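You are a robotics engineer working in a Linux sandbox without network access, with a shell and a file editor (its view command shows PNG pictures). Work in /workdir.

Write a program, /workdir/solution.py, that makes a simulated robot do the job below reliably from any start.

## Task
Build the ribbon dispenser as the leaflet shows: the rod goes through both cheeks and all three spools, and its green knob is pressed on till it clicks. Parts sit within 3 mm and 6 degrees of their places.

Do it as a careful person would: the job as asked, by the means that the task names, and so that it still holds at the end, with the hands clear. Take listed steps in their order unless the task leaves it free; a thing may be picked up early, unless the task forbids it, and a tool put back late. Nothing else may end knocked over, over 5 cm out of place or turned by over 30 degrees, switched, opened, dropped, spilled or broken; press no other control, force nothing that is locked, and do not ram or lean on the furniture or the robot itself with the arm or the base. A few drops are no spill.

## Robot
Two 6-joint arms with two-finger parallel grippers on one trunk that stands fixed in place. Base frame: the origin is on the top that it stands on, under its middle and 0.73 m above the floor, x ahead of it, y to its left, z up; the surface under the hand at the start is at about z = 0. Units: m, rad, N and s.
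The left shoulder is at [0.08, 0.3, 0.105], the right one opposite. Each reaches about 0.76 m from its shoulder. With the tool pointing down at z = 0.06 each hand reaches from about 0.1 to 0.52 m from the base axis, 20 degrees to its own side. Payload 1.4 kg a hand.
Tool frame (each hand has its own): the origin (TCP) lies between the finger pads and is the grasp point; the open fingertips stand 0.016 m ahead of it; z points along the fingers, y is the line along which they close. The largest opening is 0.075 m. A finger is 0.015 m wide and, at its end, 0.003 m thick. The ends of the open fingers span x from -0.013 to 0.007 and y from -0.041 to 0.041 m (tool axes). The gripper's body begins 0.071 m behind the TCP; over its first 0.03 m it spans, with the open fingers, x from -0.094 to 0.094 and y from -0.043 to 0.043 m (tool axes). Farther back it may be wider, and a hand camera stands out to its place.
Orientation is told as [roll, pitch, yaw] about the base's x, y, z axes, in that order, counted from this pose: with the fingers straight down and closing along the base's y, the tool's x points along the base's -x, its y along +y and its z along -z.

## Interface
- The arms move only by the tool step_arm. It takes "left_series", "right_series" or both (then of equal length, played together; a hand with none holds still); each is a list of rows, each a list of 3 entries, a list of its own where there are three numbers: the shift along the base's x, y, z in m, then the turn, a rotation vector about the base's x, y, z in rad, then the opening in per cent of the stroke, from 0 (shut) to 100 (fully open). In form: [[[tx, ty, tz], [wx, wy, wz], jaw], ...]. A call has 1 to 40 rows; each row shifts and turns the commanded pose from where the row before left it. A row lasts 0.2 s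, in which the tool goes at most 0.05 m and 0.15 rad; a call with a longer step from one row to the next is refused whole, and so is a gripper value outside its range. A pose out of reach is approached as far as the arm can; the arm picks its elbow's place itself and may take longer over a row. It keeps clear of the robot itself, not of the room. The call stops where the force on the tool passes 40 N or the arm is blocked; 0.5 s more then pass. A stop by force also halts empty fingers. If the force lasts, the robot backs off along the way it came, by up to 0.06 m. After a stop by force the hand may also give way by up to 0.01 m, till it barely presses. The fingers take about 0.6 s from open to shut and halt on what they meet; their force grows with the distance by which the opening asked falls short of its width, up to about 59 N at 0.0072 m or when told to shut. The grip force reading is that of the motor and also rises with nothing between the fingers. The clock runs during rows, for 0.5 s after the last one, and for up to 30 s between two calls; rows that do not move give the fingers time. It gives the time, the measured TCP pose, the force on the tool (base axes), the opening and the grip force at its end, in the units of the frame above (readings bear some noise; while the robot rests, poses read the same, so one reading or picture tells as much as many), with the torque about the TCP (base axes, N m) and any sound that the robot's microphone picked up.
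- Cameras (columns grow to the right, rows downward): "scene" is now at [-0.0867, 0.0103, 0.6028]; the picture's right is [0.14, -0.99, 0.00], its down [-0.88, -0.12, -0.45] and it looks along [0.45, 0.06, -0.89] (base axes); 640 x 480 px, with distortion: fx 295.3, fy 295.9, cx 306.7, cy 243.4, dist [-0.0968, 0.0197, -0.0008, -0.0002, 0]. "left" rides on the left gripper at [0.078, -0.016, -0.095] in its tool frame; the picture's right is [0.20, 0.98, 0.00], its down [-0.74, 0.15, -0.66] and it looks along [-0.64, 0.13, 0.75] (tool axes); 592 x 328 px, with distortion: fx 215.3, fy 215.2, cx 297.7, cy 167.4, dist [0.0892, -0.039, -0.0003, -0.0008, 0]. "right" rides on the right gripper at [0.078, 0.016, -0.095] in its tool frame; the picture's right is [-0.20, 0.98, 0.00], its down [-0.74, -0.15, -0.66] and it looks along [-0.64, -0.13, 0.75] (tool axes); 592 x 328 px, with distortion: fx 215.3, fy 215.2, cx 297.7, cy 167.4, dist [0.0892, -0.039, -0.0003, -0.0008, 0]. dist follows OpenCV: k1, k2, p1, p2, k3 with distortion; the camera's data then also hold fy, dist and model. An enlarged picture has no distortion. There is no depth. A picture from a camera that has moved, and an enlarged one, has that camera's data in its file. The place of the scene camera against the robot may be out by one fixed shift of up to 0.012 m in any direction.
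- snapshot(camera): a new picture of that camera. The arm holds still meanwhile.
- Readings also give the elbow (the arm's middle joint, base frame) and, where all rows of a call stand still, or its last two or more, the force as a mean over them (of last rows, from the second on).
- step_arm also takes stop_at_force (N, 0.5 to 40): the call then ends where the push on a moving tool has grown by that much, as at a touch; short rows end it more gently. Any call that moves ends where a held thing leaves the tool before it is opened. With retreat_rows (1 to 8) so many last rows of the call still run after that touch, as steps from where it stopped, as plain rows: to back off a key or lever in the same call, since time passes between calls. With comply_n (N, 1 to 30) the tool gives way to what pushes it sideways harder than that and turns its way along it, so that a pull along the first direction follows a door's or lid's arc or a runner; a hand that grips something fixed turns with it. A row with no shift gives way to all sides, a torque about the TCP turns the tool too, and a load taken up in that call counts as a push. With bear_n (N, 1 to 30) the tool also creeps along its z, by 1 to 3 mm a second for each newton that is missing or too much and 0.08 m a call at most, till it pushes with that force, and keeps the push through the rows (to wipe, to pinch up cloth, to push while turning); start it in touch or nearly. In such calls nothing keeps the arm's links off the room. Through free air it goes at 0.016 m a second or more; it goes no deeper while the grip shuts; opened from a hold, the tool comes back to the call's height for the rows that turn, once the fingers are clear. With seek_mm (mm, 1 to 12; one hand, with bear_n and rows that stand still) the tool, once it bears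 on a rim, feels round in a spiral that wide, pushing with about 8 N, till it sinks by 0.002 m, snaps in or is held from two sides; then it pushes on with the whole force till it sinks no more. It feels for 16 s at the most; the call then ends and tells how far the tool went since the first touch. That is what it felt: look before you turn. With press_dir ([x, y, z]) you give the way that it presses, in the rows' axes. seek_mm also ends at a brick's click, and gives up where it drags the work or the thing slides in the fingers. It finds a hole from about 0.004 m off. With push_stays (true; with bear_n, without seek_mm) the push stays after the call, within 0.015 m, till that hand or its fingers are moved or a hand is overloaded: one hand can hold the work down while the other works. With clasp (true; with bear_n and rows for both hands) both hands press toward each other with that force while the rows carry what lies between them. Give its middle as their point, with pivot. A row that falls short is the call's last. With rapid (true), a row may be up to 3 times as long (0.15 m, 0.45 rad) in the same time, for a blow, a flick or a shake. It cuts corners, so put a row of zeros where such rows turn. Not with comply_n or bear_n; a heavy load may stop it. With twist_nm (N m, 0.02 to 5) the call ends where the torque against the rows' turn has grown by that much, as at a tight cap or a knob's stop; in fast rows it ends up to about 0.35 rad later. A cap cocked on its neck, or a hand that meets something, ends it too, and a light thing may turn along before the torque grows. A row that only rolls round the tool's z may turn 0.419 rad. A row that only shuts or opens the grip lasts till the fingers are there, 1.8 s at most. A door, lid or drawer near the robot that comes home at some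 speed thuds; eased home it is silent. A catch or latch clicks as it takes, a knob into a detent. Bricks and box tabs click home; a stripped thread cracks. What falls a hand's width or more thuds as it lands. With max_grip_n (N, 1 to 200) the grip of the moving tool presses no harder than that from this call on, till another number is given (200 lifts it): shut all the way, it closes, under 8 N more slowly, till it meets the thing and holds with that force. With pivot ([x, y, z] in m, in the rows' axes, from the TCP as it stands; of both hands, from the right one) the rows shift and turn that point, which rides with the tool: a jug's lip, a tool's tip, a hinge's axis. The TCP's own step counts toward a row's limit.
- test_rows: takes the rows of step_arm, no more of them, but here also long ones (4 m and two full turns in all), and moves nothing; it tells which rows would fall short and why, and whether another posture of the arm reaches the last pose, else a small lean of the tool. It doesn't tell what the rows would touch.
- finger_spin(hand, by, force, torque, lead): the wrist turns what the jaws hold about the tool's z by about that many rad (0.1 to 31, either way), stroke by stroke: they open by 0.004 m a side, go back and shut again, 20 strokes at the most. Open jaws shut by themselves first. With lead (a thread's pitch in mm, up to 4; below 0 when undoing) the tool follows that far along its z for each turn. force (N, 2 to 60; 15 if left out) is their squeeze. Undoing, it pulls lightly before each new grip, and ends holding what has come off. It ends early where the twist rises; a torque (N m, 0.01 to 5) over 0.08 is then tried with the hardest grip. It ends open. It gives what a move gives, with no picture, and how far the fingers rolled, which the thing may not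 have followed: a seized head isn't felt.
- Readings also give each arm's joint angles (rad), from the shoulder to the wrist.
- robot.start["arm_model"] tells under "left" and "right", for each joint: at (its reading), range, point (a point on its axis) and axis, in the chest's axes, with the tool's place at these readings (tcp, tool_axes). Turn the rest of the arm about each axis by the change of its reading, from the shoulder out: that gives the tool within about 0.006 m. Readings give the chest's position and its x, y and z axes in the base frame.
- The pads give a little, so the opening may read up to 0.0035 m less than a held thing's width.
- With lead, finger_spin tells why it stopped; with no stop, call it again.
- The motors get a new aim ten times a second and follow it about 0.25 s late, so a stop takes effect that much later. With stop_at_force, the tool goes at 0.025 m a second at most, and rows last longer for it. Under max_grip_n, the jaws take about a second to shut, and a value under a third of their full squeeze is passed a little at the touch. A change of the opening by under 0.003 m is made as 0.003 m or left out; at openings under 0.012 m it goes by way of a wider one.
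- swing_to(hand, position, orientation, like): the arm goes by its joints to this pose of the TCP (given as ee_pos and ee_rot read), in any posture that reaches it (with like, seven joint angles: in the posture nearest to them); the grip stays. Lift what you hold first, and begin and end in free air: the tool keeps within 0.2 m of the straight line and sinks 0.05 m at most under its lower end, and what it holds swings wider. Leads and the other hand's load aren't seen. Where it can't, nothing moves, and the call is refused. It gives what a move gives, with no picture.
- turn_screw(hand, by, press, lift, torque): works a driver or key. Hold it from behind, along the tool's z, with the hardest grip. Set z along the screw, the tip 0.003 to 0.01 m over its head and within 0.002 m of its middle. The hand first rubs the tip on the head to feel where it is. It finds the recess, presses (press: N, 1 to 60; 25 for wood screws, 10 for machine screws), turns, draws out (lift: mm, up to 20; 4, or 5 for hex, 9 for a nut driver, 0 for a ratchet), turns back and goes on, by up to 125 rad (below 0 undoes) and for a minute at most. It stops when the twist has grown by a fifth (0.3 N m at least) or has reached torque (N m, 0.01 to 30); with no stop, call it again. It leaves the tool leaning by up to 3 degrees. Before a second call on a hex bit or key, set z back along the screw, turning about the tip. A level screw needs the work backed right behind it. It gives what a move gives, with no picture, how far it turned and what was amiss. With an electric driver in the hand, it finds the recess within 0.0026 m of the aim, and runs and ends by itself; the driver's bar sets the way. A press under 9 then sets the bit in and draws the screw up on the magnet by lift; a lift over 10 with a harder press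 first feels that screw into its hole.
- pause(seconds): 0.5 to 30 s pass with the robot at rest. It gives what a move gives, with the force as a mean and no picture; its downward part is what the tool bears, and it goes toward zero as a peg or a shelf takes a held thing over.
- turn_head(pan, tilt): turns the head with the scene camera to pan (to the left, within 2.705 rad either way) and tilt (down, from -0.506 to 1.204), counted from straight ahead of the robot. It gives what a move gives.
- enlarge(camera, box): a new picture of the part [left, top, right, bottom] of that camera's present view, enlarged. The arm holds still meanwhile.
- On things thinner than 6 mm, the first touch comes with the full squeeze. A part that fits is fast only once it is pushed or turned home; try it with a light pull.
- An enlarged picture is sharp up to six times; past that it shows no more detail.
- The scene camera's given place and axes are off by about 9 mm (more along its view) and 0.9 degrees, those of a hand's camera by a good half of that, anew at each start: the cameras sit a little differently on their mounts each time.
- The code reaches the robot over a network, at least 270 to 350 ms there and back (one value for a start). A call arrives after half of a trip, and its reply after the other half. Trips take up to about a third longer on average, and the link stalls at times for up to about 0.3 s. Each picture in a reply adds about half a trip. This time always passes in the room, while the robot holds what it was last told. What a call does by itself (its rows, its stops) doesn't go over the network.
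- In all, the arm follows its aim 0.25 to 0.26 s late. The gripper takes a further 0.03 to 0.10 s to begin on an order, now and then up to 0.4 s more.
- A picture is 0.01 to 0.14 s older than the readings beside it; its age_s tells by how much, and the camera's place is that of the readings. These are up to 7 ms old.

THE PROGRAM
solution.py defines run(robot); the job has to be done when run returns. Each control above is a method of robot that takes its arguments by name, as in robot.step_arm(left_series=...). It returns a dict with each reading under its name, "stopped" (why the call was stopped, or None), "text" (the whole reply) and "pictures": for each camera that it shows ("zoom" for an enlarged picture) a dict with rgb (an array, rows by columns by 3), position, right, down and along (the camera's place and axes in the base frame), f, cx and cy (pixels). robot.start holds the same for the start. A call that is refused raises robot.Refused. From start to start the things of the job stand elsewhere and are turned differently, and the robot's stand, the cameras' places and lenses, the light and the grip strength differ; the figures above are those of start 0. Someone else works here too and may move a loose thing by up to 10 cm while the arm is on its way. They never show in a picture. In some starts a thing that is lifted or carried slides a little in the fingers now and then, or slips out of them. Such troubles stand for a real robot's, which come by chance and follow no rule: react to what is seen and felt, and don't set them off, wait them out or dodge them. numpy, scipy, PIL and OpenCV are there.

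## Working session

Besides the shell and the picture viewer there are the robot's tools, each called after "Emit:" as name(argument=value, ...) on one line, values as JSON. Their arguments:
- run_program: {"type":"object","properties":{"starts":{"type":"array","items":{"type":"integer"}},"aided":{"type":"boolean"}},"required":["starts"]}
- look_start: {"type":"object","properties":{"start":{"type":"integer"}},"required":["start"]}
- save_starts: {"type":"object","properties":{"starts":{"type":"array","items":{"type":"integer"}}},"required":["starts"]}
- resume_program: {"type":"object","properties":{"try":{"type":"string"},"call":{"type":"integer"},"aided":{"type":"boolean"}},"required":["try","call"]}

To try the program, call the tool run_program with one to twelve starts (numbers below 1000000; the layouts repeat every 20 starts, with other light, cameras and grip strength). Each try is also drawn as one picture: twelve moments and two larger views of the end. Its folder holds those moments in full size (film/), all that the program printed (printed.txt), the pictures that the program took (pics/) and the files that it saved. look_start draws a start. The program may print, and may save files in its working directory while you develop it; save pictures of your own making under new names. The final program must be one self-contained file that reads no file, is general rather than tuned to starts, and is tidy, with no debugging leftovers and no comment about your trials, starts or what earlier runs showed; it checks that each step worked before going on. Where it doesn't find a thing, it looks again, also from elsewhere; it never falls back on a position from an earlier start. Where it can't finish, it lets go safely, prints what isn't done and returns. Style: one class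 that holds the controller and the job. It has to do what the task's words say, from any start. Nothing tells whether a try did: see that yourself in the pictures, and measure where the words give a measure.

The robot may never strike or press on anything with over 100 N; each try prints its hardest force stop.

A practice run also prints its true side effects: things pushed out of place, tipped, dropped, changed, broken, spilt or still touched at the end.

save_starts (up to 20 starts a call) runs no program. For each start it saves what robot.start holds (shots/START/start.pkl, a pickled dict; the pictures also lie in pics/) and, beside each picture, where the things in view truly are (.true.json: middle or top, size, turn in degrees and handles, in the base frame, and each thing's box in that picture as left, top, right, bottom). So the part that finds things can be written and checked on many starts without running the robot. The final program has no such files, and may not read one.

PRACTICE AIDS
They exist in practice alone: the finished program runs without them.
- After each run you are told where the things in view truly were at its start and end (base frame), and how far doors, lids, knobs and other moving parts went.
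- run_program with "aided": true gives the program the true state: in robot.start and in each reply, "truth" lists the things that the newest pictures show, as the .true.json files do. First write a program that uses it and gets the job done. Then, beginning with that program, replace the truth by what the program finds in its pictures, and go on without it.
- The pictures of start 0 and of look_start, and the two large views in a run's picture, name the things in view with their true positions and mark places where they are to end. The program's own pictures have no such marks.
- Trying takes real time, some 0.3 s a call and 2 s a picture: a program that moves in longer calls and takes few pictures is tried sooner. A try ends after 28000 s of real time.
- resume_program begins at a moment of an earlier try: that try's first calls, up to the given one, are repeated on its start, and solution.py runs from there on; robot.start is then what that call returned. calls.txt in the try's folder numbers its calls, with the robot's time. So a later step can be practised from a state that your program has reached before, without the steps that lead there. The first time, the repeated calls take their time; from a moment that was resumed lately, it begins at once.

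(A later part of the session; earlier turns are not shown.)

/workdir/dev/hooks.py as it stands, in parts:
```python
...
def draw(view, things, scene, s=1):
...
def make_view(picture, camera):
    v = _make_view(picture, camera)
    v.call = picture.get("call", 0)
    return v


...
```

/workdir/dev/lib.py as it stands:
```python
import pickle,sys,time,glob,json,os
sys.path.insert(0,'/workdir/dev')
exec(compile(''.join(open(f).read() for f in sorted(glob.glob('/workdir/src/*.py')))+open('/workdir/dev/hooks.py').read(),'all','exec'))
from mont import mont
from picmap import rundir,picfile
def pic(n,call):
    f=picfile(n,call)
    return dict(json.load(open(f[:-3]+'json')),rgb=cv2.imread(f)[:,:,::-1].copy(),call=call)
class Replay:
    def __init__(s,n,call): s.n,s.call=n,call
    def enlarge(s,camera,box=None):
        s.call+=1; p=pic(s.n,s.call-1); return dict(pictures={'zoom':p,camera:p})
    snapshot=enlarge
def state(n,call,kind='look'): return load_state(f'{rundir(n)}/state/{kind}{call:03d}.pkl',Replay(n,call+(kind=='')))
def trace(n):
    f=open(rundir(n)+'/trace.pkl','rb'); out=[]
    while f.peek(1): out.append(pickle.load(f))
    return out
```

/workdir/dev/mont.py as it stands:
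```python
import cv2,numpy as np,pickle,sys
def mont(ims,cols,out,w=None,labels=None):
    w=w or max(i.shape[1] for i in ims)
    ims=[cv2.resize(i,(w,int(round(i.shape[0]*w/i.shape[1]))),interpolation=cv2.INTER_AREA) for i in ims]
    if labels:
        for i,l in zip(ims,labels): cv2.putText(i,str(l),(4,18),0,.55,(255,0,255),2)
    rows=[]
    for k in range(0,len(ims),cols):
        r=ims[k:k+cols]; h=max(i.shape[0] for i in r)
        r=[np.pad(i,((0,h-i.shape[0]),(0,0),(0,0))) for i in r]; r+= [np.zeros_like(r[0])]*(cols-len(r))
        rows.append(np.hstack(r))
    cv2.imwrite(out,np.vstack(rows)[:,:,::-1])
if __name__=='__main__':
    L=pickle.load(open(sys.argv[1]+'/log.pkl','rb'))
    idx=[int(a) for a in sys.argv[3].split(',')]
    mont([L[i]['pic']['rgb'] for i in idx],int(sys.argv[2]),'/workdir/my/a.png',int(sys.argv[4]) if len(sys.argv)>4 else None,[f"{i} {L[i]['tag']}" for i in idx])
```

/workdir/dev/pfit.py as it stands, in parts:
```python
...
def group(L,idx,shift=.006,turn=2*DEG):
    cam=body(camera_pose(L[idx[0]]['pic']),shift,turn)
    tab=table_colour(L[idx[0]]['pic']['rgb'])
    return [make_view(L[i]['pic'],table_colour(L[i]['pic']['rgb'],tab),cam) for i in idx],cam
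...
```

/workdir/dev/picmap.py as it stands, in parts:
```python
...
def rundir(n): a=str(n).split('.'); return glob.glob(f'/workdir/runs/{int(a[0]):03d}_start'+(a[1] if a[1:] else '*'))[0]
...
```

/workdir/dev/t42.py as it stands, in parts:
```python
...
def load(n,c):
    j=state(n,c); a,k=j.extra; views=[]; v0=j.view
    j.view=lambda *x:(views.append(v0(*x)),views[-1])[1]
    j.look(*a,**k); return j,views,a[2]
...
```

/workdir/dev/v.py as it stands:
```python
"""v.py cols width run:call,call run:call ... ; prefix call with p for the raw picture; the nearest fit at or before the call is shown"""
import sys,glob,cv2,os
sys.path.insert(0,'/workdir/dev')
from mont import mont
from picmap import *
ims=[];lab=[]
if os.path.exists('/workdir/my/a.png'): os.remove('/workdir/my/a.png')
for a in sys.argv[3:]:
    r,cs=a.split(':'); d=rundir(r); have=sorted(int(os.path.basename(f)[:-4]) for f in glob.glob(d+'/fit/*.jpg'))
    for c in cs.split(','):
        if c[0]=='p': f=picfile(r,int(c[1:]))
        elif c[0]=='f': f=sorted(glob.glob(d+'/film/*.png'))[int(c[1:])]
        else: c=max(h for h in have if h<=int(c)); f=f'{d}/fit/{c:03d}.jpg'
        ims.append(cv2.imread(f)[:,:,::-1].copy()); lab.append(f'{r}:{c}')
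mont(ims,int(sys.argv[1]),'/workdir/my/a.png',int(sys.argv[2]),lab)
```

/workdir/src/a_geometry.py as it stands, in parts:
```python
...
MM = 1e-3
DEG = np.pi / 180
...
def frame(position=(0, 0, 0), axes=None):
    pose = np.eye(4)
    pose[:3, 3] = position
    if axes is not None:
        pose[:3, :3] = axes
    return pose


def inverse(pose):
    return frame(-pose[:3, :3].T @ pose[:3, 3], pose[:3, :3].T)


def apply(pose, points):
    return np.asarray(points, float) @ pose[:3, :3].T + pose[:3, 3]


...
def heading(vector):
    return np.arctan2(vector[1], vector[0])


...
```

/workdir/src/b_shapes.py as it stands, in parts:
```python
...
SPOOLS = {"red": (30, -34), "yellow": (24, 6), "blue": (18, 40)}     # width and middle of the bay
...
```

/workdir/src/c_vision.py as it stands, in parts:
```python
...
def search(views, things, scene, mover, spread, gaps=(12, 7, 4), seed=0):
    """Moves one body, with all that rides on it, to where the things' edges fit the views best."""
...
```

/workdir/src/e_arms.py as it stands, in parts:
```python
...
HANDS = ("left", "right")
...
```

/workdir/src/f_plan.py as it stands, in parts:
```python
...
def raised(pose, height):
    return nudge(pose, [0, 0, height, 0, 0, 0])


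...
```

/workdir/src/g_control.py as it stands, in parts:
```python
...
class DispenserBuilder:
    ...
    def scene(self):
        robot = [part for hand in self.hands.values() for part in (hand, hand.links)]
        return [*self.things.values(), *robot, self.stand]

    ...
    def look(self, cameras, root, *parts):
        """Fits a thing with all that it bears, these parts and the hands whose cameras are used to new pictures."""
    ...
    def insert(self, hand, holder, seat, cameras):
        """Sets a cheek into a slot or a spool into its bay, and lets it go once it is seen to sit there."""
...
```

Emit:
run_program(starts=[133,125,127,144,148], aided=true)

```text
start 133: the program ran to its end; ended at 717 s after 436 calls; force stops 0; side effects: none; picture: runs/037_start133/film.png
truly, at the start (base frame, m): dispenser base middle [0.158, 0.051, 0.018], turned 136.0 degrees; red ribbon spool middle [0.421, -0.032, 0.036], turned 78.0 degrees; yellow ribbon spool middle [0.444, 0.082, 0.036], turned 78.0 degrees; blue ribbon spool middle [0.433, 0.027, 0.036], turned 78.0 degrees; dispenser cheek middle [0.28, 0.103, 0.037], turned 5.0 degrees; dispenser cheek middle [0.331, 0.108, 0.037], turned 5.0 degrees; dispenser rod middle [0.394, -0.374, 0.023], turned -103.0 degrees; end knob middle [0.368, -0.29, 0.022], turned 80.0 degrees; letter l type block middle [0.364, 0.257, 0.012], turned -75.0 degrees; letter a type block middle [0.34, 0.326, 0.012], turned -71.0 degrees; rod rest middle [0.371, -0.364, 0.012], turned -106.0 degrees; lock wedge middle [0.275, 0.252, 0.011], turned -77.0 degrees; letter u type block middle [0.385, 0.428, 0.012], turned -157.0 degrees; letter t type block middle [0.261, 0.321, 0.012], turned -96.0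 degrees; slotted rack middle [0.305, 0.106, 0.008], turned -85.0 degrees; letter h type block middle [0.384, 0.518, 0.012], turned -93.0 degrees
truly, at the end (base frame, m): dispenser base middle [0.201, 0.024, 0.018], turned -90.0 degrees; red ribbon spool middle [0.202, 0.058, 0.048], turned 180.0 degrees; yellow ribbon spool middle [0.201, 0.018, 0.048], turned 180.0 degrees; blue ribbon spool middle [0.201, -0.016, 0.048], turned 180.0 degrees; dispenser cheek middle [0.201, -0.042, 0.04], turned 90.0 degrees; dispenser cheek middle [0.202, 0.09, 0.04], turned 90.0 degrees; dispenser rod middle [0.202, 0.018, 0.048], turned 180.0 degrees; end knob middle [0.202, 0.106, 0.048], turned 180.0 degrees; letter t type block middle [0.261, 0.321, 0.012], turned -96.0 degrees; letter a type block middle [0.34, 0.326, 0.012], turned -71.0 degrees; lock wedge middle [0.275, 0.252, 0.011], turned -77.0 degrees; rod rest middle [0.371, -0.364, 0.012], turned -106.0 degrees; letter u type block middle [0.385, 0.428, 0.012], turned -157.0 degrees; letter h type block middle [0.384, 0.518, 0.012], turned -93.0 degrees; letter l type block middle [0.364, 0.257, 0.012], turned -75.0 degrees; slotted rack middle [0.306, 0.106, 0.008], turned -85.0 degrees
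The dispenser is built.

start 125: the program ran to its end; ended at 713 s after 432 calls; force stops 0; side effects: none; picture: runs/037_start125/film.png
truly, at the start (base frame, m): dispenser base middle [0.238, -0.103, 0.018], turned 35.0 degrees; red ribbon spool middle [0.425, 0.031, 0.036], turned 102.0 degrees; yellow ribbon spool middle [0.401, 0.145, 0.036], turned 102.0 degrees; blue ribbon spool middle [0.412, 0.09, 0.036], turned 102.0 degrees; dispenser cheek middle [0.158, 0.177, 0.037], turned -19.0 degrees; dispenser cheek middle [0.207, 0.161, 0.037], turned -19.0 degrees; dispenser rod middle [0.333, -0.335, 0.023], turned -76.0 degrees; end knob middle [0.271, -0.272, 0.022], turned 107.0 degrees; letter l type block middle [0.365, 0.283, 0.012], turned -77.0 degrees; letter a type block middle [0.343, 0.353, 0.012], turned -73.0 degrees; rod rest middle [0.308, -0.337, 0.012], turned -79.0 degrees; lock wedge middle [0.275, 0.281, 0.011], turned -79.0 degrees; letter t type block middle [0.264, 0.351, 0.012], turned -98.0 degrees; letter u type block middle [0.391, 0.454, 0.012], turned -159.0 degrees; spool rest middle [0.413, 0.086, 0.009], turned -78.0 degrees; letter h type block middle [0.395, 0.544, 0.012], turned -95.0 degrees
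truly, at the end (base frame, m): dispenser base middle [0.22, 0.009, 0.018], turned -89.0 degrees; red ribbon spool middle [0.22, 0.043, 0.048], turned -179.0 degrees; yellow ribbon spool middle [0.22, 0.004, 0.048], turned -179.0 degrees; blue ribbon spool middle [0.221, -0.031, 0.048], turned 0.0 degrees; dispenser cheek middle [0.22, 0.075, 0.04], turned 91.0 degrees; dispenser cheek middle [0.221, -0.057, 0.04], turned 91.0 degrees; dispenser rod middle [0.221, 0.004, 0.048], turned -179.0 degrees; end knob middle [0.22, 0.092, 0.048], turned 1.0 degrees; letter t type block middle [0.264, 0.351, 0.012], turned -98.0 degrees; rod rest middle [0.309, -0.337, 0.012], turned -79.0 degrees; letter a type block middle [0.343, 0.353, 0.012], turned -73.0 degrees; lock wedge middle [0.275, 0.281, 0.011], turned -79.0 degrees; letter u type block middle [0.391, 0.454, 0.012], turned -159.0 degrees; letter l type block middle [0.365, 0.283, 0.012], turned -77.0 degrees; letter h type block middle [0.395, 0.544, 0.012], turned -95.0 degrees; slotted rack middle [0.181, 0.169, 0.008], turned -108.0 degrees
The dispenser is built.

start 127: the program ran to its end; ended at 688 s after 438 calls; force stops 0; side effects: none; picture: runs/037_start127/film.png
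truly, at the start (base frame, m): dispenser base middle [0.212, -0.048, 0.018], turned -112.0 degrees; red ribbon spool middle [0.334, -0.041, 0.036], turned 81.0 degrees; yellow ribbon spool middle [0.351, 0.074, 0.036], turned 81.0 degrees; blue ribbon spool middle [0.343, 0.018, 0.036], turned 81.0 degrees; dispenser cheek middle [0.122, 0.134, 0.037], turned -15.0 degrees; dispenser cheek middle [0.172, 0.12, 0.037], turned -15.0 degrees; dispenser rod middle [0.23, -0.34, 0.023], turned -105.0 degrees; end knob middle [0.207, -0.255, 0.022], turned 78.0 degrees; letter a type block middle [0.299, 0.311, 0.012], turned -79.0 degrees; letter l type block middle [0.312, 0.24, 0.012], turned -83.0 degrees; rod rest middle [0.207, -0.329, 0.012], turned -109.0 degrees; letter u type block middle [0.358, 0.406, 0.012], turned -165.0 degrees; letter t type block middle [0.219, 0.319, 0.012], turned -104.0 degrees; lock wedge middle [0.223, 0.248, 0.011], turned -85.0 degrees; letter h type block middle [0.372, 0.495, 0.012], turned -101.0 degrees; type leaflet middle [0.586, 0.495, 0.133], turned -95.0 degrees
truly, at the end (base frame, m): dispenser base middle [0.239, 0.025, 0.018], turned -95.0 degrees; red ribbon spool middle [0.242, 0.059, 0.048], turned 175.0 degrees; yellow ribbon spool middle [0.239, 0.02, 0.048], turned 175.0 degrees; blue ribbon spool middle [0.236, -0.015, 0.048], turned 175.0 degrees; dispenser cheek middle [0.245, 0.091, 0.04], turned 85.0 degrees; dispenser cheek middle [0.234, -0.04, 0.04], turned 85.0 degrees; dispenser rod middle [0.239, 0.02, 0.048], turned 175.0 degrees; end knob middle [0.247, 0.107, 0.048], turned -5.0 degrees; letter t type block middle [0.219, 0.319, 0.012], turned -104.0 degrees; rod rest middle [0.208, -0.33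, 0.012], turned -109.0 degrees; letter a type block middle [0.299, 0.311, 0.012], turned -79.0 degrees; letter u type block middle [0.358, 0.406, 0.012], turned -165.0 degrees; lock wedge middle [0.223, 0.248, 0.011], turned -85.0 degrees; letter h type block middle [0.372, 0.495, 0.012], turned -101.0 degrees; letter l type block middle [0.312, 0.24, 0.012], turned -83.0 degrees; slotted rack middle [0.147, 0.127, 0.008], turned -105.0 degrees
The dispenser is built.

start 144: the program ran to its end; ended at 779 s after 504 calls; force stops 0; side effects: none; picture: runs/037_start144/film.png
truly, at the start (base frame, m): dispenser base middle [0.257, -0.007, 0.018], turned 53.0 degrees; red ribbon spool middle [0.4, 0.036, 0.036], turned 96.0 degrees; yellow ribbon spool middle [0.388, 0.151, 0.036], turned 96.0 degrees; blue ribbon spool middle [0.394, 0.095, 0.036], turned 96.0 degrees; dispenser cheek middle [0.222, 0.176, 0.037], turned 6.0 degrees; dispenser cheek middle [0.273, 0.181, 0.037], turned 6.0 degrees; dispenser rod middle [0.344, -0.237, 0.023], turned -66.0 degrees; end knob middle [0.273, -0.185, 0.022], turned 117.0 degrees; letter l type block middle [0.338, 0.296, 0.012], turned -74.0 degrees; letter a type block middle [0.313, 0.364, 0.012], turned -70.0 degrees; rod rest middle [0.319, -0.242, 0.012], turned -70.0 degrees; lock wedge middle [0.248, 0.289, 0.011], turned -76.0 degrees; letter t type block middle [0.233, 0.358, 0.012], turned -95.0 degrees; letter u type block middle [0.355, 0.467, 0.012], turned -156.0 degrees; slotted rack middle [0.248, 0.179, 0.008], turned -84.0 degrees; spool rest middle [0.394, 0.091, 0.009], turned -84.0 degrees
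truly, at the end (base frame, m): dispenser base middle [0.222, 0.018, 0.018], turned -90.0 degrees; red ribbon spool middle [0.222, 0.053, 0.048], turned -180.0 degrees; yellow ribbon spool middle [0.222, 0.013, 0.048], turned -3.0 degrees; blue ribbon spool middle [0.222, -0.022, 0.048], turned -16.0 degrees; dispenser cheek middle [0.223, -0.048, 0.04], turned 90.0 degrees; dispenser cheek middle [0.222, 0.084, 0.04], turned 90.0 degrees; dispenser rod middle [0.222, 0.012, 0.048], turned -180.0 degrees; end knob middle [0.222, 0.1, 0.048], turned -180.0 degrees; letter t type block middle [0.233, 0.358, 0.012], turned -95.0 degrees; letter a type block middle [0.313, 0.364, 0.012], turned -70.0 degrees; lock wedge middle [0.248, 0.289, 0.011], turned -76.0 degrees; letter u type block middle [0.355, 0.467, 0.012], turned -156.0 degrees; letter l type block middle [0.338, 0.296, 0.012], turned -74.0 degrees; letter h type block middle [0.353, 0.557, 0.012], turned -92.0 degrees; rod rest middle [0.321, -0.242, 0.012], turned -70.0 degrees; slotted rack middle [0.247, 0.178, 0.008], turned -83.0 degrees
The dispenser is built.

start 148: the program ran to its end; ended at 738 s after 426 calls; force stops 0; side effects: none; picture: runs/037_start148/film.png
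truly, at the start (base frame, m): dispenser base middle [0.192, -0.125, 0.018], turned -30.0 degrees; red ribbon spool middle [0.342, 0.111, 0.036], turned 98.0 degrees; yellow ribbon spool middle [0.325, 0.226, 0.036], turned 98.0 degrees; blue ribbon spool middle [0.333, 0.17, 0.036], turned 98.0 degrees; dispenser cheek middle [0.121, 0.074, 0.037], turned 23.0 degrees; dispenser cheek middle [0.169, 0.094, 0.037], turned 23.0 degrees; dispenser rod middle [0.4, -0.203, 0.023], turned -74.0 degrees; end knob middle [0.337, -0.143, 0.022], turned 109.0 degrees; letter l type block middle [0.289, 0.281, 0.012], turned -73.0 degrees; rod rest middle [0.375, -0.206, 0.012], turned -78.0 degrees; letter a type block middle [0.262, 0.349, 0.012], turned -69.0 degrees; spool rest middle [0.334, 0.166, 0.009], turned -82.0 degrees; letter u type block middle [0.302, 0.453, 0.012], turned -155.0 degrees; lock wedge middle [0.199, 0.272, 0.011], turned -75.0 degrees; letter t type block middle [0.182, 0.341, 0.012], turned -94.0 degrees; letter h type block middle [0.299, 0.543, 0.012], turned -91.0 degrees
truly, at the end (base frame, m): dispenser base middle [0.251, 0.02, 0.018], turned -90.0 degrees; red ribbon spool middle [0.251, 0.055, 0.048], turned -113.0 degrees; yellow ribbon spool middle [0.251, 0.015, 0.048], turned -120.0 degrees; blue ribbon spool middle [0.251, -0.019, 0.048], turned 0.0 degrees; dispenser cheek middle [0.251, -0.045, 0.04], turned -90.0 degrees; dispenser cheek middle [0.251, 0.086, 0.04], turned 90.0 degrees; dispenser rod middle [0.251, 0.015, 0.048], turned 180.0 degrees; end knob middle [0.251, 0.103, 0.048], turned 180.0 degrees; letter t type block middle [0.182, 0.341, 0.012], turned -94.0 degrees; letter a type block middle [0.262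, 0.349, 0.012], turned -69.0 degrees; letter u type block middle [0.302, 0.453, 0.012], turned -155.0 degrees; lock wedge middle [0.199, 0.272, 0.011], turned -75.0 degrees; letter l type block middle [0.289, 0.281, 0.012], turned -73.0 degrees; letter h type block middle [0.299, 0.543, 0.012], turned -91.0 degrees; rod rest middle [0.376, -0.206, 0.012], turned -78.0 degrees; spool rest middle [0.334, 0.166, 0.009], turned -82.0 degrees
Setback: the base has left the hand.
The dispenser is built.
```

```bash
cd /workdir && cat dev/picmap.py dev/t43.py; ls runs/037_start133/state | head -8; cat > dev/t50.py <<'E'
from lib import *
job=state('37.133',20); job.robot=Replay('36.133',26)
base=job.things['base']; print(base.local[:3,3], heading(base.local[:3,0])/DEG)
for h in job.hands.values(): h.local=raised(h.local,1); h.links.local=frame((0,0,5))
job.look(['scene'],base)
print(base.local[:3,3], heading(base.local[:3,0])/DEG, base.seen)
v=make_view(pic('36.133',26),job.cameras['scene']); ims=[draw(v,[base],job.scene())]
job.robot.call=44; job.look(['scene'],base); print(base.local[:3,3], heading(base.local[:3,0])/DEG, base.seen)
v=make_view(pic('36.133',44),job.cameras['scene']); ims+=[draw(v,[base],job.scene())]
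mont(ims,2,'/workdir/my/a.png',600,['a','b'])
E
cd dev && OMP_NUM_THREADS=1 python3 t50.py
```

```text
import glob
def rundir(n): a=str(n).split('.'); return glob.glob(f'/workdir/runs/{int(a[0]):03d}_start'+(a[1] if a[1:] else '*'))[0]
def picfile(n,call):
    d=rundir(n)
    calls=[int(l.split()[0]) for l in open(d+'/calls.txt') if l.split()[0].isdigit() and l.split()[3] in('enlarge','snapshot')]
    files=sorted((f for f in glob.glob(d+'/pics/*.png') if '/000_' not in f),key=lambda f:int(f.split('/')[-1].split('_')[0]))
    return files[calls.index(call)-len(calls)]
from lib import *
j=state(sys.argv[1],int(sys.argv[2])); a,k=j.extra
before=[where(p) for p in a[2:]]
try: j.look(*a,**k)
finally: print([show(twist_to(b,where(p))) for b,p in zip(before,a[2:])])
036.pkl
069.pkl
105.pkl
136.pkl
167.pkl
198.pkl
211.pkl
315.pkl
[0.16 0.05 0.  ] 135.86496869983392
   lock base [60, 34, 28]
BLIND   fit s26 base:18Traceback (most recent call last):
  File "/workdir/dev/t50.py", line 5, in <module>
    job.look(['scene'],base)
    ~~~~~~~~^^^^^^^^^^^^^^^^
  File "all", line 1994, in _logged_look
  File "all", line 1211, in look
RuntimeError: the base is not where it was
```

View /workdir/my/a.png

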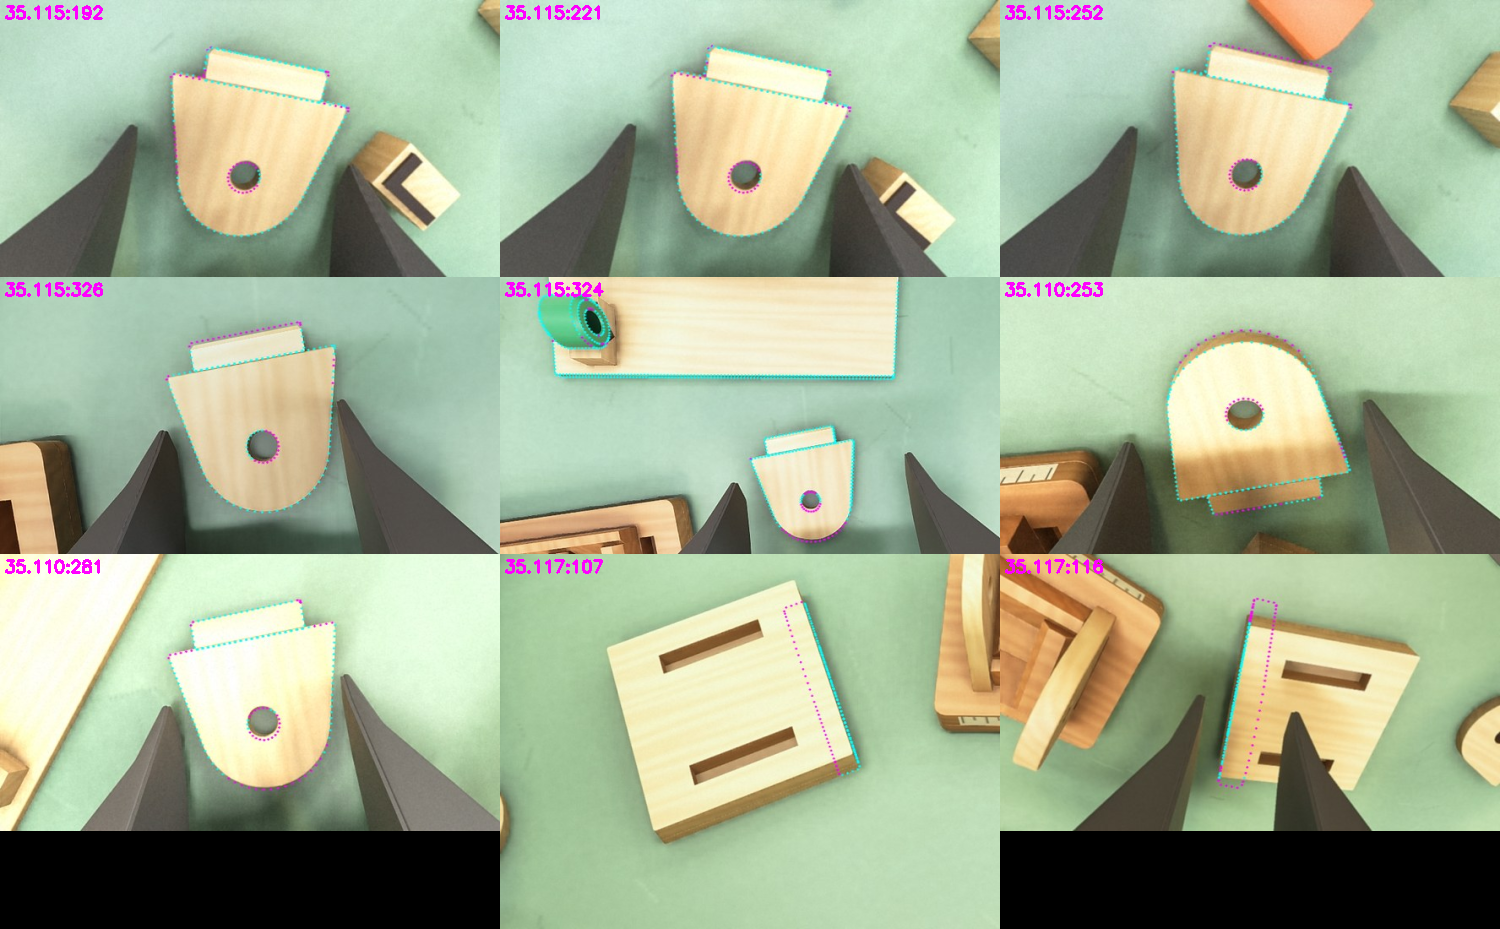

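```bash
cd /workdir && python3 dev/v.py 3 500 36.133:p20,p21,p26,p34,p35,p37,p44,p53,p55
```

```text
(no output)
```

View /workdir/my/a.png

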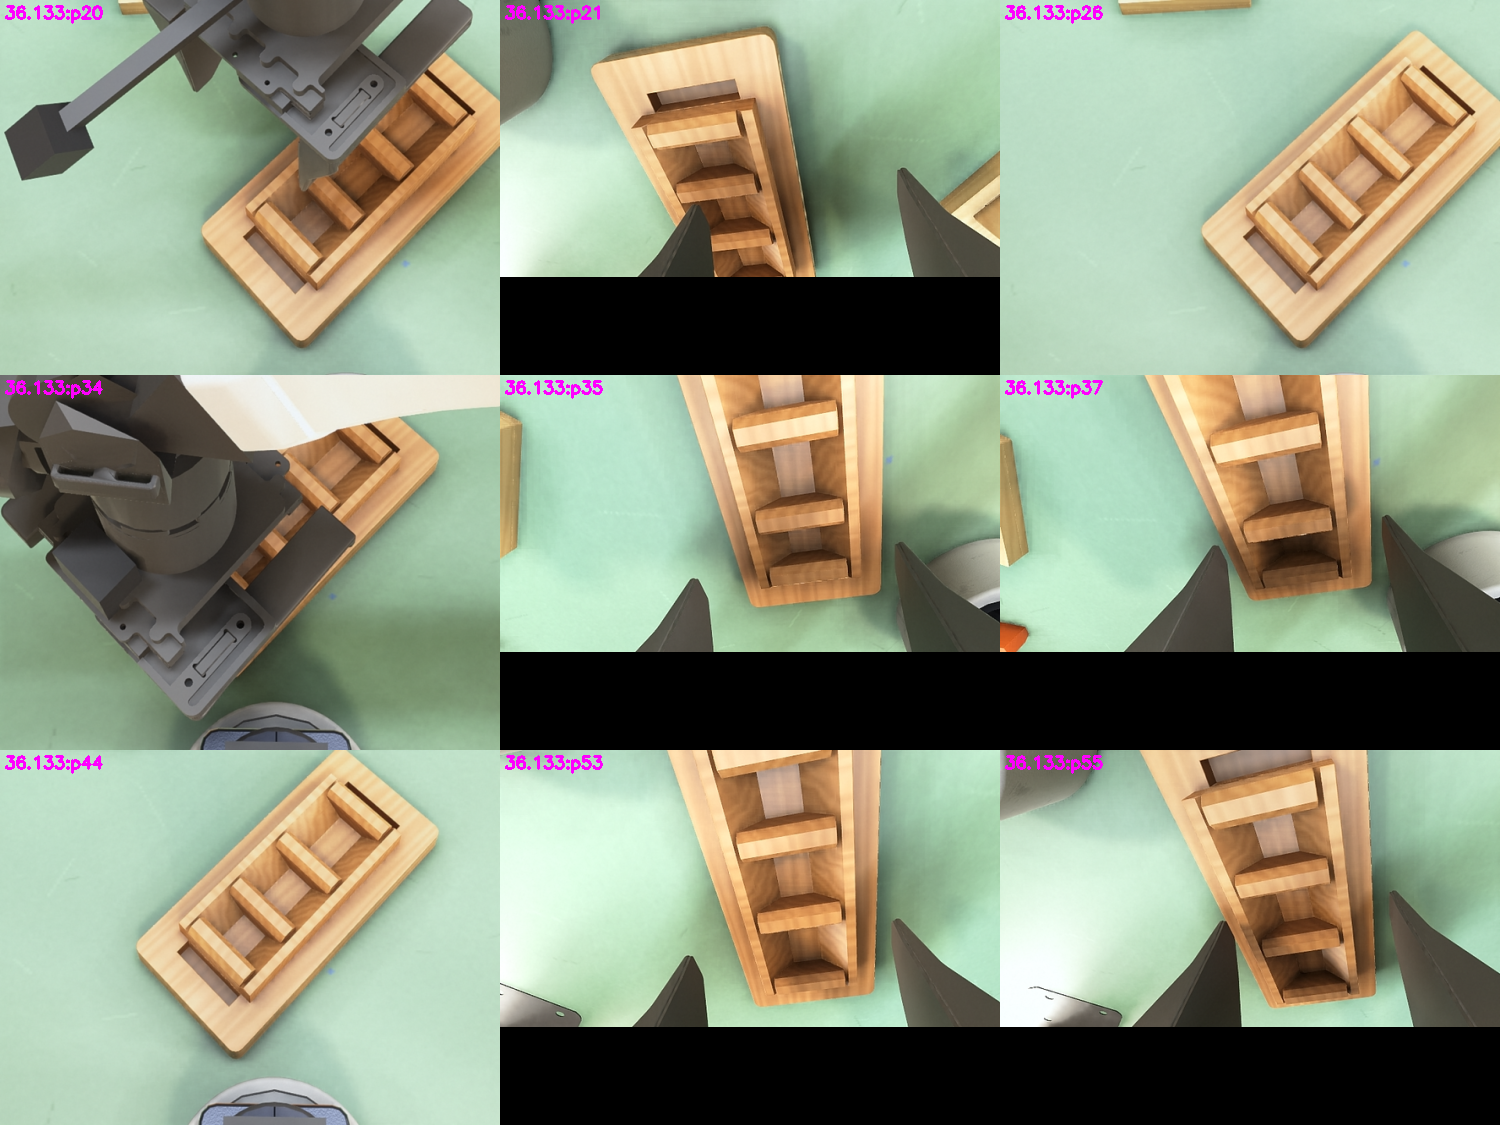

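```bash
cd /workdir && cat > dev/seq.py <<'E'
import sys
sys.path.insert(0,'/workdir/dev')
from picmap import *
for r in sys.argv[1:]:
    out=''
    for l in open(rundir(r)+'/calls.txt'):
        w=l.split()
        if w[0].isdigit():
            c={'enlarge':'e','snapshot':'S','step_arm':'.','test_rows':'t'}.get(w[3],'?')
            out+=c+(f'[{w[0]}]' if c=='S' else '')
    print(r,out)
E
python3 dev/seq.py 36.127 36.144 36.125 36.148
```

```text
36.127 ?.S[3]eeeeS[8]eS[10]eS[12]eS[14]eS[16]t..ee.e........eeeeS[36]tt..ee.e......eee....eee....eeeeS[69]tt..ee.e......eee....eee....eeeeS[102]tt..ee.e......eee..eee....eeeeS[133]tt..ee.e......eee..eee....eeeeS[164]tt..ee.e......eee..eee....eeeeS[195]ttS[198]tttttttttttttttttttttttttt..ee.e..............eeeeeS[250]tt..ee.e.........eee...eee...eee....ee....ee.....ee.......ee.....ee.........ee....ee...........ee.....ee....ee....eeeeS[369]tt..ee.e........eeeeS[390]tt..ee.e......t..ee.e....ee...ee.................eeeeS[444]..eee.
36.144 ?.S[3]eeeeS[8]eS[10]eS[12]eS[14]eS[16]t..ee.e........eeeeS[36]tt..ee.e......eee....eee....eeeeS[69]tt..ee.e......eee....eee.eee....eee....eeeeS[113]tt..ee.e......eee..eee....eeeeS[144]tt..ee.e......eee..eee....eeeeS[175]tt..ee.e......eee..eee....eeeeS[206]ttS[209]tttttttttttttttttttttttttt..ee.e..........eeeeeS[257]tt..ee.e........eee....eee...eee....ee....ee....ee.......ee....ee.........ee.....ee...........ee.....ee.....ee....eeeeS[376]ttttttttttttS[389]tttttttttttttttttt..ee.e........eeeeS[426]ttttttttttS[437]t..ee.e.......ee..........eeeeS[468]tt..ee.e......t..ee.e....ee....ee...................eeeeS[525]..eee.
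36.125 ?.S[3]eeeeS[8]eS[10]eS[12]eS[14]eS[16]t..ee.e........eeeeS[36]tt..ee.e......eee.......eee....eeeeS[72]tt..ee.e......eee....eee....eeeeS[105]tt..ee.e......eee..eee....eeeeS[136]tt..ee.e......eee..eee....eeeeS[167]tt..ee.e........eeeeS[188]eeeS[192]tt..ee....eeeeeS[208]eeeS[212]tt..ee.....eeeeeS[229]t..ee.e.......eee..eee.eee..eee....eeeeS[269]ttS[272]tttttttttttttttttttttt..ee.e...............eeeeeS[321]tt..ee.e........eeeeS[342]eeeS[346]t..ee.e.........eee..eee...eee....ee....ee....ee.......ee.....ee.........ee.....ee...........ee.....ee....ee....eeeeS[463]tt......eeeeS[476]tt..ee.e......t..ee.e....ee...ee.................eeeeS[530]..eee.
36.148 ?.S[3]eeeeS[8]eS[10]eS[12]eS[14]eS[16]t..ee.e........eeeeS[36]t..ee.e........eeeeS[56]tt..ee.e......eee.......eee....eeeeS[92]tt..ee.e......eee....eee....eeeeS[125]tt..ee.e......eee..eee....eeeeS[156]tt..ee.e......eee..eee....eeeeS[187]tt..ee.e......eee..eee....eeeeS[218]tt..ee.e........eee....eee...eee.....ee....ee.....ee.......ee.....ee.........ee....ee...........ee.....ee.....ee....eeeeS[339]tt..ee.e......t..ee.e....ee....ee...................eeeeS[396]..eee.
```

```bash
cd /workdir && python3 dev/v.py 4 400 36.127:p374,p375,p377,p398 36.144:p411,p413,p442,p444 36.125:p198,p218,p235,p463
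```

```text
Traceback (most recent call last):
  File "/workdir/dev/v.py", line 11, in <module>
    if c[0]=='p': f=picfile(r,int(c[1:]))
                    ~~~~~~~^^^^^^^^^^^^^^
  File "/workdir/dev/picmap.py", line 7, in picfile
    return files[calls.index(call)-len(calls)]
                 ~~~~~~~~~~~^^^^^^
ValueError: 235 is not in list
```

View /workdir/my/a.png

```text
The path /workdir/my/a.png does not exist. Please provide a valid path.
```

```bash
cd /workdir && sed -i 's/return files\[calls.index(call)-len(calls)\]/return files[calls.index(max(c for c in calls if c<=call))-len(calls)]/' dev/picmap.py && python3 dev/v.py 4 400 36.127:p374,p375,p377,p397 36.144:p411,p413,p442,p444 36.125:p198,p218,p235,p463
```

```text
(no output)
```

View /workdir/my/a.png

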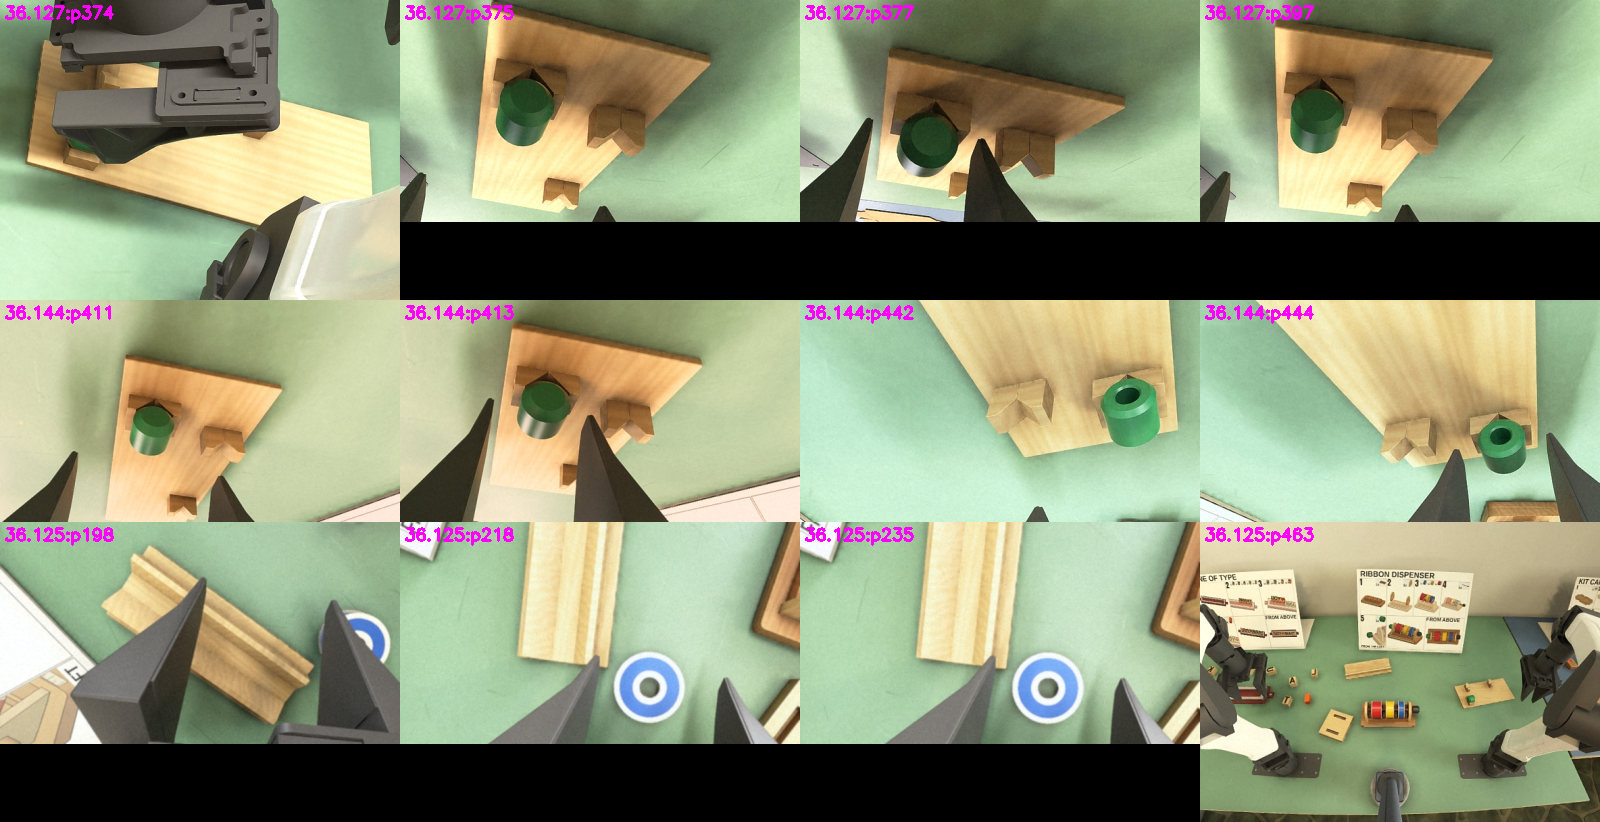

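```bash
cd /workdir && cat > dev/t51.py <<'E'
from lib import *
import re
for d in sorted(glob.glob('/workdir/runs/03[457]_*')):
    n=d.split('/')[-1]; n=n[:3]+'.'+n.split('start')[1]
    L=open(d+'/log.txt').read().split('\n')
    i=[k for k,l in enumerate(L) if 'carry knob left' in l]
    ks=[k for k,l in enumerate(L) if 'KNOB' in l]
    if not i or not ks: continue
    i=[k for k in i if k<ks[0]][-1]
    g=[k for k in range(i,len(L)) if 'max_grip_n' in L[k]][0]
    steps=[l for l in L[i:g+1] if ' step ' in l][-4:]
    c=int(L[ks[0]][1:].split()[0])
    looks=sorted(int(f[-7:-4]) for f in glob.glob(d+'/state/look*'))
    j=state(n,min(x for x in looks if x>c))
    k=j.things['knob']; tool=inverse(k.local); gp=j.hands['left'].grip.pose
    print(n,'tool in knob vs plan',((apply(tool,[2e-3,0,10e-3])-apply(gp,[2e-3,0,10e-3]))/MM).round(1),[re.search(r'\[ *(\S+) +(\S+) +(\S+) *\] F.* g(\S+)',s).groups()[2:] for s in steps],re.search(r'l (\[.*?\])',steps[0]).group(1))
E
cd dev && python3 t51.py; cd ..; grep -n "can't take\|STOP" runs/035_start105/log.txt | cut -c1-420
```

```text
034.71 tool in knob vs plan [ 2.9 -0.2  3.9] [('34.9', '45.7/0'), ('35.', '26.7/0'), ('33.8', '26.7/0'), ('33.8', '22.8/61')] [365.4   2.2  34.9]
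034.72 tool in knob vs plan [ 1.5 -0.1  3.9] [('54.7', '46.0/0'), ('54.8', '27.1/0'), ('52.4', '26.8/0'), ('52.9', '22.9/51')] [ 272.9 -133.    54.7]
034.76 tool in knob vs plan [ 0.7 -0.4  3.7] [('38.4', '45.6/0'), ('38.1', '26.5/0'), ('34.3', '26.5/0'), ('34.2', '22.8/55')] [389.  -43.6  38.4]
034.77 tool in knob vs plan [ 2.6 -0.2  3.6] [('54.9', '46.4/0'), ('53.1', '26.7/0'), ('51.7', '26.7/0'), ('51.8', '22.9/51')] [ 258.4 -262.4   54.9]
034.78 tool in knob vs plan [ 2.5 -1.   5.2] [('32.2', '47.3/0'), ('32.2', '27.3/0'), ('30.5', '27.3/0'), ('30.8', '22.9/56')] [ 200.1 -113.8   32.2]
034.79 tool in knob vs plan [ 1.6 -0.3  3.6] [('41.', '46.4/0'), ('40.6', '26.6/0'), ('37.3', '26.6/0'), ('37.1', '23.0/58')] [ 377.5 -117.    41. ]
034.80 tool in knob vs plan [1.1 0.  3.7] [('58.8', '45.9/0'), ('58.1', '28.5/0'), ('54.1', '28.5/0'), ('54.1', '22.9/59')] [ 180.6 -220.6   58.8]
034.82 tool in knob vs plan [ 1.7 -0.2  4.1] [('40.8', '45.4/0'), ('40.4', '26.6/0'), ('37.5', '26.6/0'), ('37.8', '23.0/50')] [301.  -70.6  40.8]
034.84 tool in knob vs plan [ 1.1 -0.3  1.4] [('39.4', '45.5/0'), ('39.7', '26.5/0'), ('35.2', '26.5/0'), ('34.7', '23.0/50')] [273.4 182.1  39.4]
034.88 tool in knob vs plan [1.5 0.  6.1] [('37.1', '46.1/0'), ('36.5', '28.3/0'), ('36.1', '28.3/0'), ('36.6', '22.3/59')] [ 340.2 -134.3   37.1]
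034.94 tool in knob vs plan [4.7 0.2 2.4] [('43.1', '46.4/0'), ('41.5', '27.3/0'), ('38.', '27.3/0'), ('38.1', '23.0/51')] [ 224.3 -234.    43.1]
034.95 tool in knob vs plan [-0.6 -0.1  3.7] [('37.1', '46.3/0'), ('36.4', '27.4/0'), ('33.4', '27.4/0'), ('33.6', '22.8/50')] [361.9 -49.6  37.1]
035.103 tool in knob vs plan [-0.2 -0.1  2.5] [('29.8', '32.1/0'), ('29.8', '27.1/0'), ('24.4', '27.1/0'), ('24.5', '22.5/52')] [380.2 220.6  29.8]
035.105 tool in knob vs plan [ 0.4 -0.1 -0.2] [('39.9', '46.0/0'), ('40.1', '26.9/0'), ('34.7', '26.9/0'), ('34.7', '22.5/55')] [205.4 167.3  39.9]
035.109 tool in knob vs plan [ 2.5 -0.3  3.9] [('40.8', '45.9/0'), ('40.8', '27.3/0'), ('38.', '27.3/0'), ('38.1', '22.9/52')] [362.7 -66.7  40.8]
035.113 tool in knob vs plan [ 0.1 -0.   2.7] [('36.2', '47.0/0'), ('36.5', '27.3/0'), ('33.2', '27.3/0'), ('32.5', '22.4/56')] [330.8 117.7  36.2]
035.119 tool in knob vs plan [-1.  -0.1  3.2] [('27.1', '45.9/0'), ('27.2', '26.8/0'), ('23.2', '26.8/0'), ('23.3', '22.1/58')] [352.6   1.4  27.1]
037.125 tool in knob vs plan [ 3.7 -0.3  7.1] [('42.4', '45.8/0'), ('44.3', '26.7/0'), ('43.4', '26.7/0'), ('43.6', '22.3/55')] [ 265.9 -269.7   42.4]
037.127 tool in knob vs plan [ 0.9 -0.4  4.1] [('44.', '45.0/0'), ('44.2', '27.4/0'), ('42.6', '27.4/0'), ('42.7', '23.0/54')] [ 204.1 -251.3   44. ]
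037.133 tool in knob vs plan [2.5 0.1 0.4] [('35.5', '46.6/0'), ('36.2', '26.9/0'), ('31.7', '26.9/0'), ('31.5', '22.4/56')] [332.5 118.3  35.5]
037.144 tool in knob vs plan [ 2.8 -0.2 -0.2] [('38.2', '46.0/0'), ('38.3', '27.0/0'), ('33.5', '27.0/0'), ('33.3', '23.0/50')] [272.3 183.5  38.2]
037.148 tool in knob vs plan [1.7 0.1 7.2] [('36.8', '46.0/0'), ('37.', '26.8/0'), ('36.1', '26.8/0'), ('36.5', '22.4/59')] [ 339.6 -134.5   36.8]
167:[117 234]   step 7  l [378.7  22.2 138.2] F[ 0.1  0.  -0.6] g0.0/8 STOP injected drop
631:[396 650]   step 30  l [ 271.3 -264.9   86.9] F[-0.8  1.6 -0.5] g74.7/0  STOP the arm can: row 30 (row 30: the arm can't take that pose from this posture; short by 0.011 m and 0.017 rad)
636:[399 653]   step 4  l [ 270.8 -265.    92.2] F[0.  0.5 0.2] g74.7/0  STOP the arm can: row 1 (row 1: the arm can't take that pose from this posture; short by 0.009 m and 0.0 rad)
648:[408 673]   step 30  l [ 270.1 -262.    88.1] F[-1.2  3.3 -0.2] g74.7/0  STOP the arm can: row 30 (row 30: the arm can't take that pose from this posture; short by 0.008 m and 0.0 rad)
653:[411 676]   step 4  l [ 269.7 -260.7   89.4] F[-0.6  1.7 -0.4] g74.7/0  STOP the arm can: row 1 (row 1: the arm can't take that pose from this posture; short by 0.007 m and 0.0 rad)
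683:[431 714]   step 5  l [ 287.5 -243.9  105.5] F[-0.7  2.1 -0.2] g0.0/41 STOP injected drop
688:[434 718]   step 4  l [ 288.2 -244.9  127.6] F[-0.9  3.9 -0.3] g8.0/0  STOP the arm can: row 2 (row 2: the arm can't take that pose from this posture; short by 0.004 m and 0.0 rad)
```

```bash
cd /workdir && cat > dev/t52.py <<'E'
from lib import *
import collections
R=collections.defaultdict(list); S=collections.defaultdict(list)
import re
for d in sorted(glob.glob('/workdir/runs/03[47]_*')):
    n=d.split('/')[-1]; n=n[:3]+'.'+n.split('start')[1]
    looks=sorted(int(f[-7:-4]) for f in glob.glob(d+'/state/look*'))
    cnt={}
    for c in looks:
        j=state(n,c)
        for h in HANDS:
            H=j.hands[h]
            if H.load is None: cnt[h]=0; continue
            cnt[h]=cnt.get(h,0)+1
            off=(apply(inverse(H.load.local),[0,0,8e-3])-apply(H.grip.pose,[0,0,8e-3]))/MM
            if cnt[h]==1: first=off; cnt[h+'f']=off
            if cnt[h]==2: R[(H.load.name[:5] if H.load.name not in SPOOLS else 'spool', H.source[0] and H.source[0].name)].append(np.r_[cnt[h+'f'],off])
    for l in open(d+'/log.txt'):
        m=re.search(r'fit s\d+ (base|rack|rod rest|spool rest):(\d+)',l)
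        if m: S[m.group(1)].append(int(m.group(2)))
for k,v in R.items():
    v=np.array(v); print(k,len(v),'mean',v.mean(0).round(1),'sd',v.std(0).round(1),'maxz',v[:,5].max().round(1),v[:,5].min().round(1))
for k,v in S.items(): print(k,np.percentile(v,[0,1,5,25,50,100]))
E
cd dev && python3 t52.py
```

```text
('cheek', 'rack') 35 mean [ 0.   0.1  0.2  0.1 -0.8  1.4] sd [0.  0.6 0.5 0.3 1.2 3.3] maxz 16.9 -1.4
('spool', 'spool rest') 51 mean [0.  0.  0.1 0.1 0.3 0.5] sd [0.  0.6 0.9 0.2 0.8 2.9] maxz 17.3 -2.2
('rod', 'rod rest') 10 mean [-0.2  0.   0.1 -0.5  0.1 -1.1] sd [0.7 0.  0.8 3.  0.6 2.6] maxz 2.1 -7.6
('knob', 'rod rest') 14 mean [1.7 0.  4.8 1.7 0.  4.8] sd [0.9 0.  1.4 0.9 0.  1.4] maxz 7.6 3.0
('rod', 'base') 17 mean [-1.3  0.   1.1 -1.3 -0.3  1. ] sd [0.7 0.  0.7 1.  0.3 0.7] maxz 2.7 -0.1
('rod', None) 7 mean [ 0.  -0.   0.3  2.  -0.2  0. ] sd [0.6 0.  0.5 2.1 0.4 1.2] maxz 1.0 -2.7
('knob', 'rack') 3 mean [ 1.3 -0.   1.1  1.3 -0.   1.1] sd [0.1 0.  0.8 0.1 0.  0.8] maxz 1.9 -0.0
base [86.   86.59 89.   91.   94.   99.  ]
rod rest [ 90.  92.  93.  97.  98. 100.]
rack [38.   60.57 67.1  73.   79.   99.  ]
spool rest [39. 39. 47. 58. 68. 98.]
```

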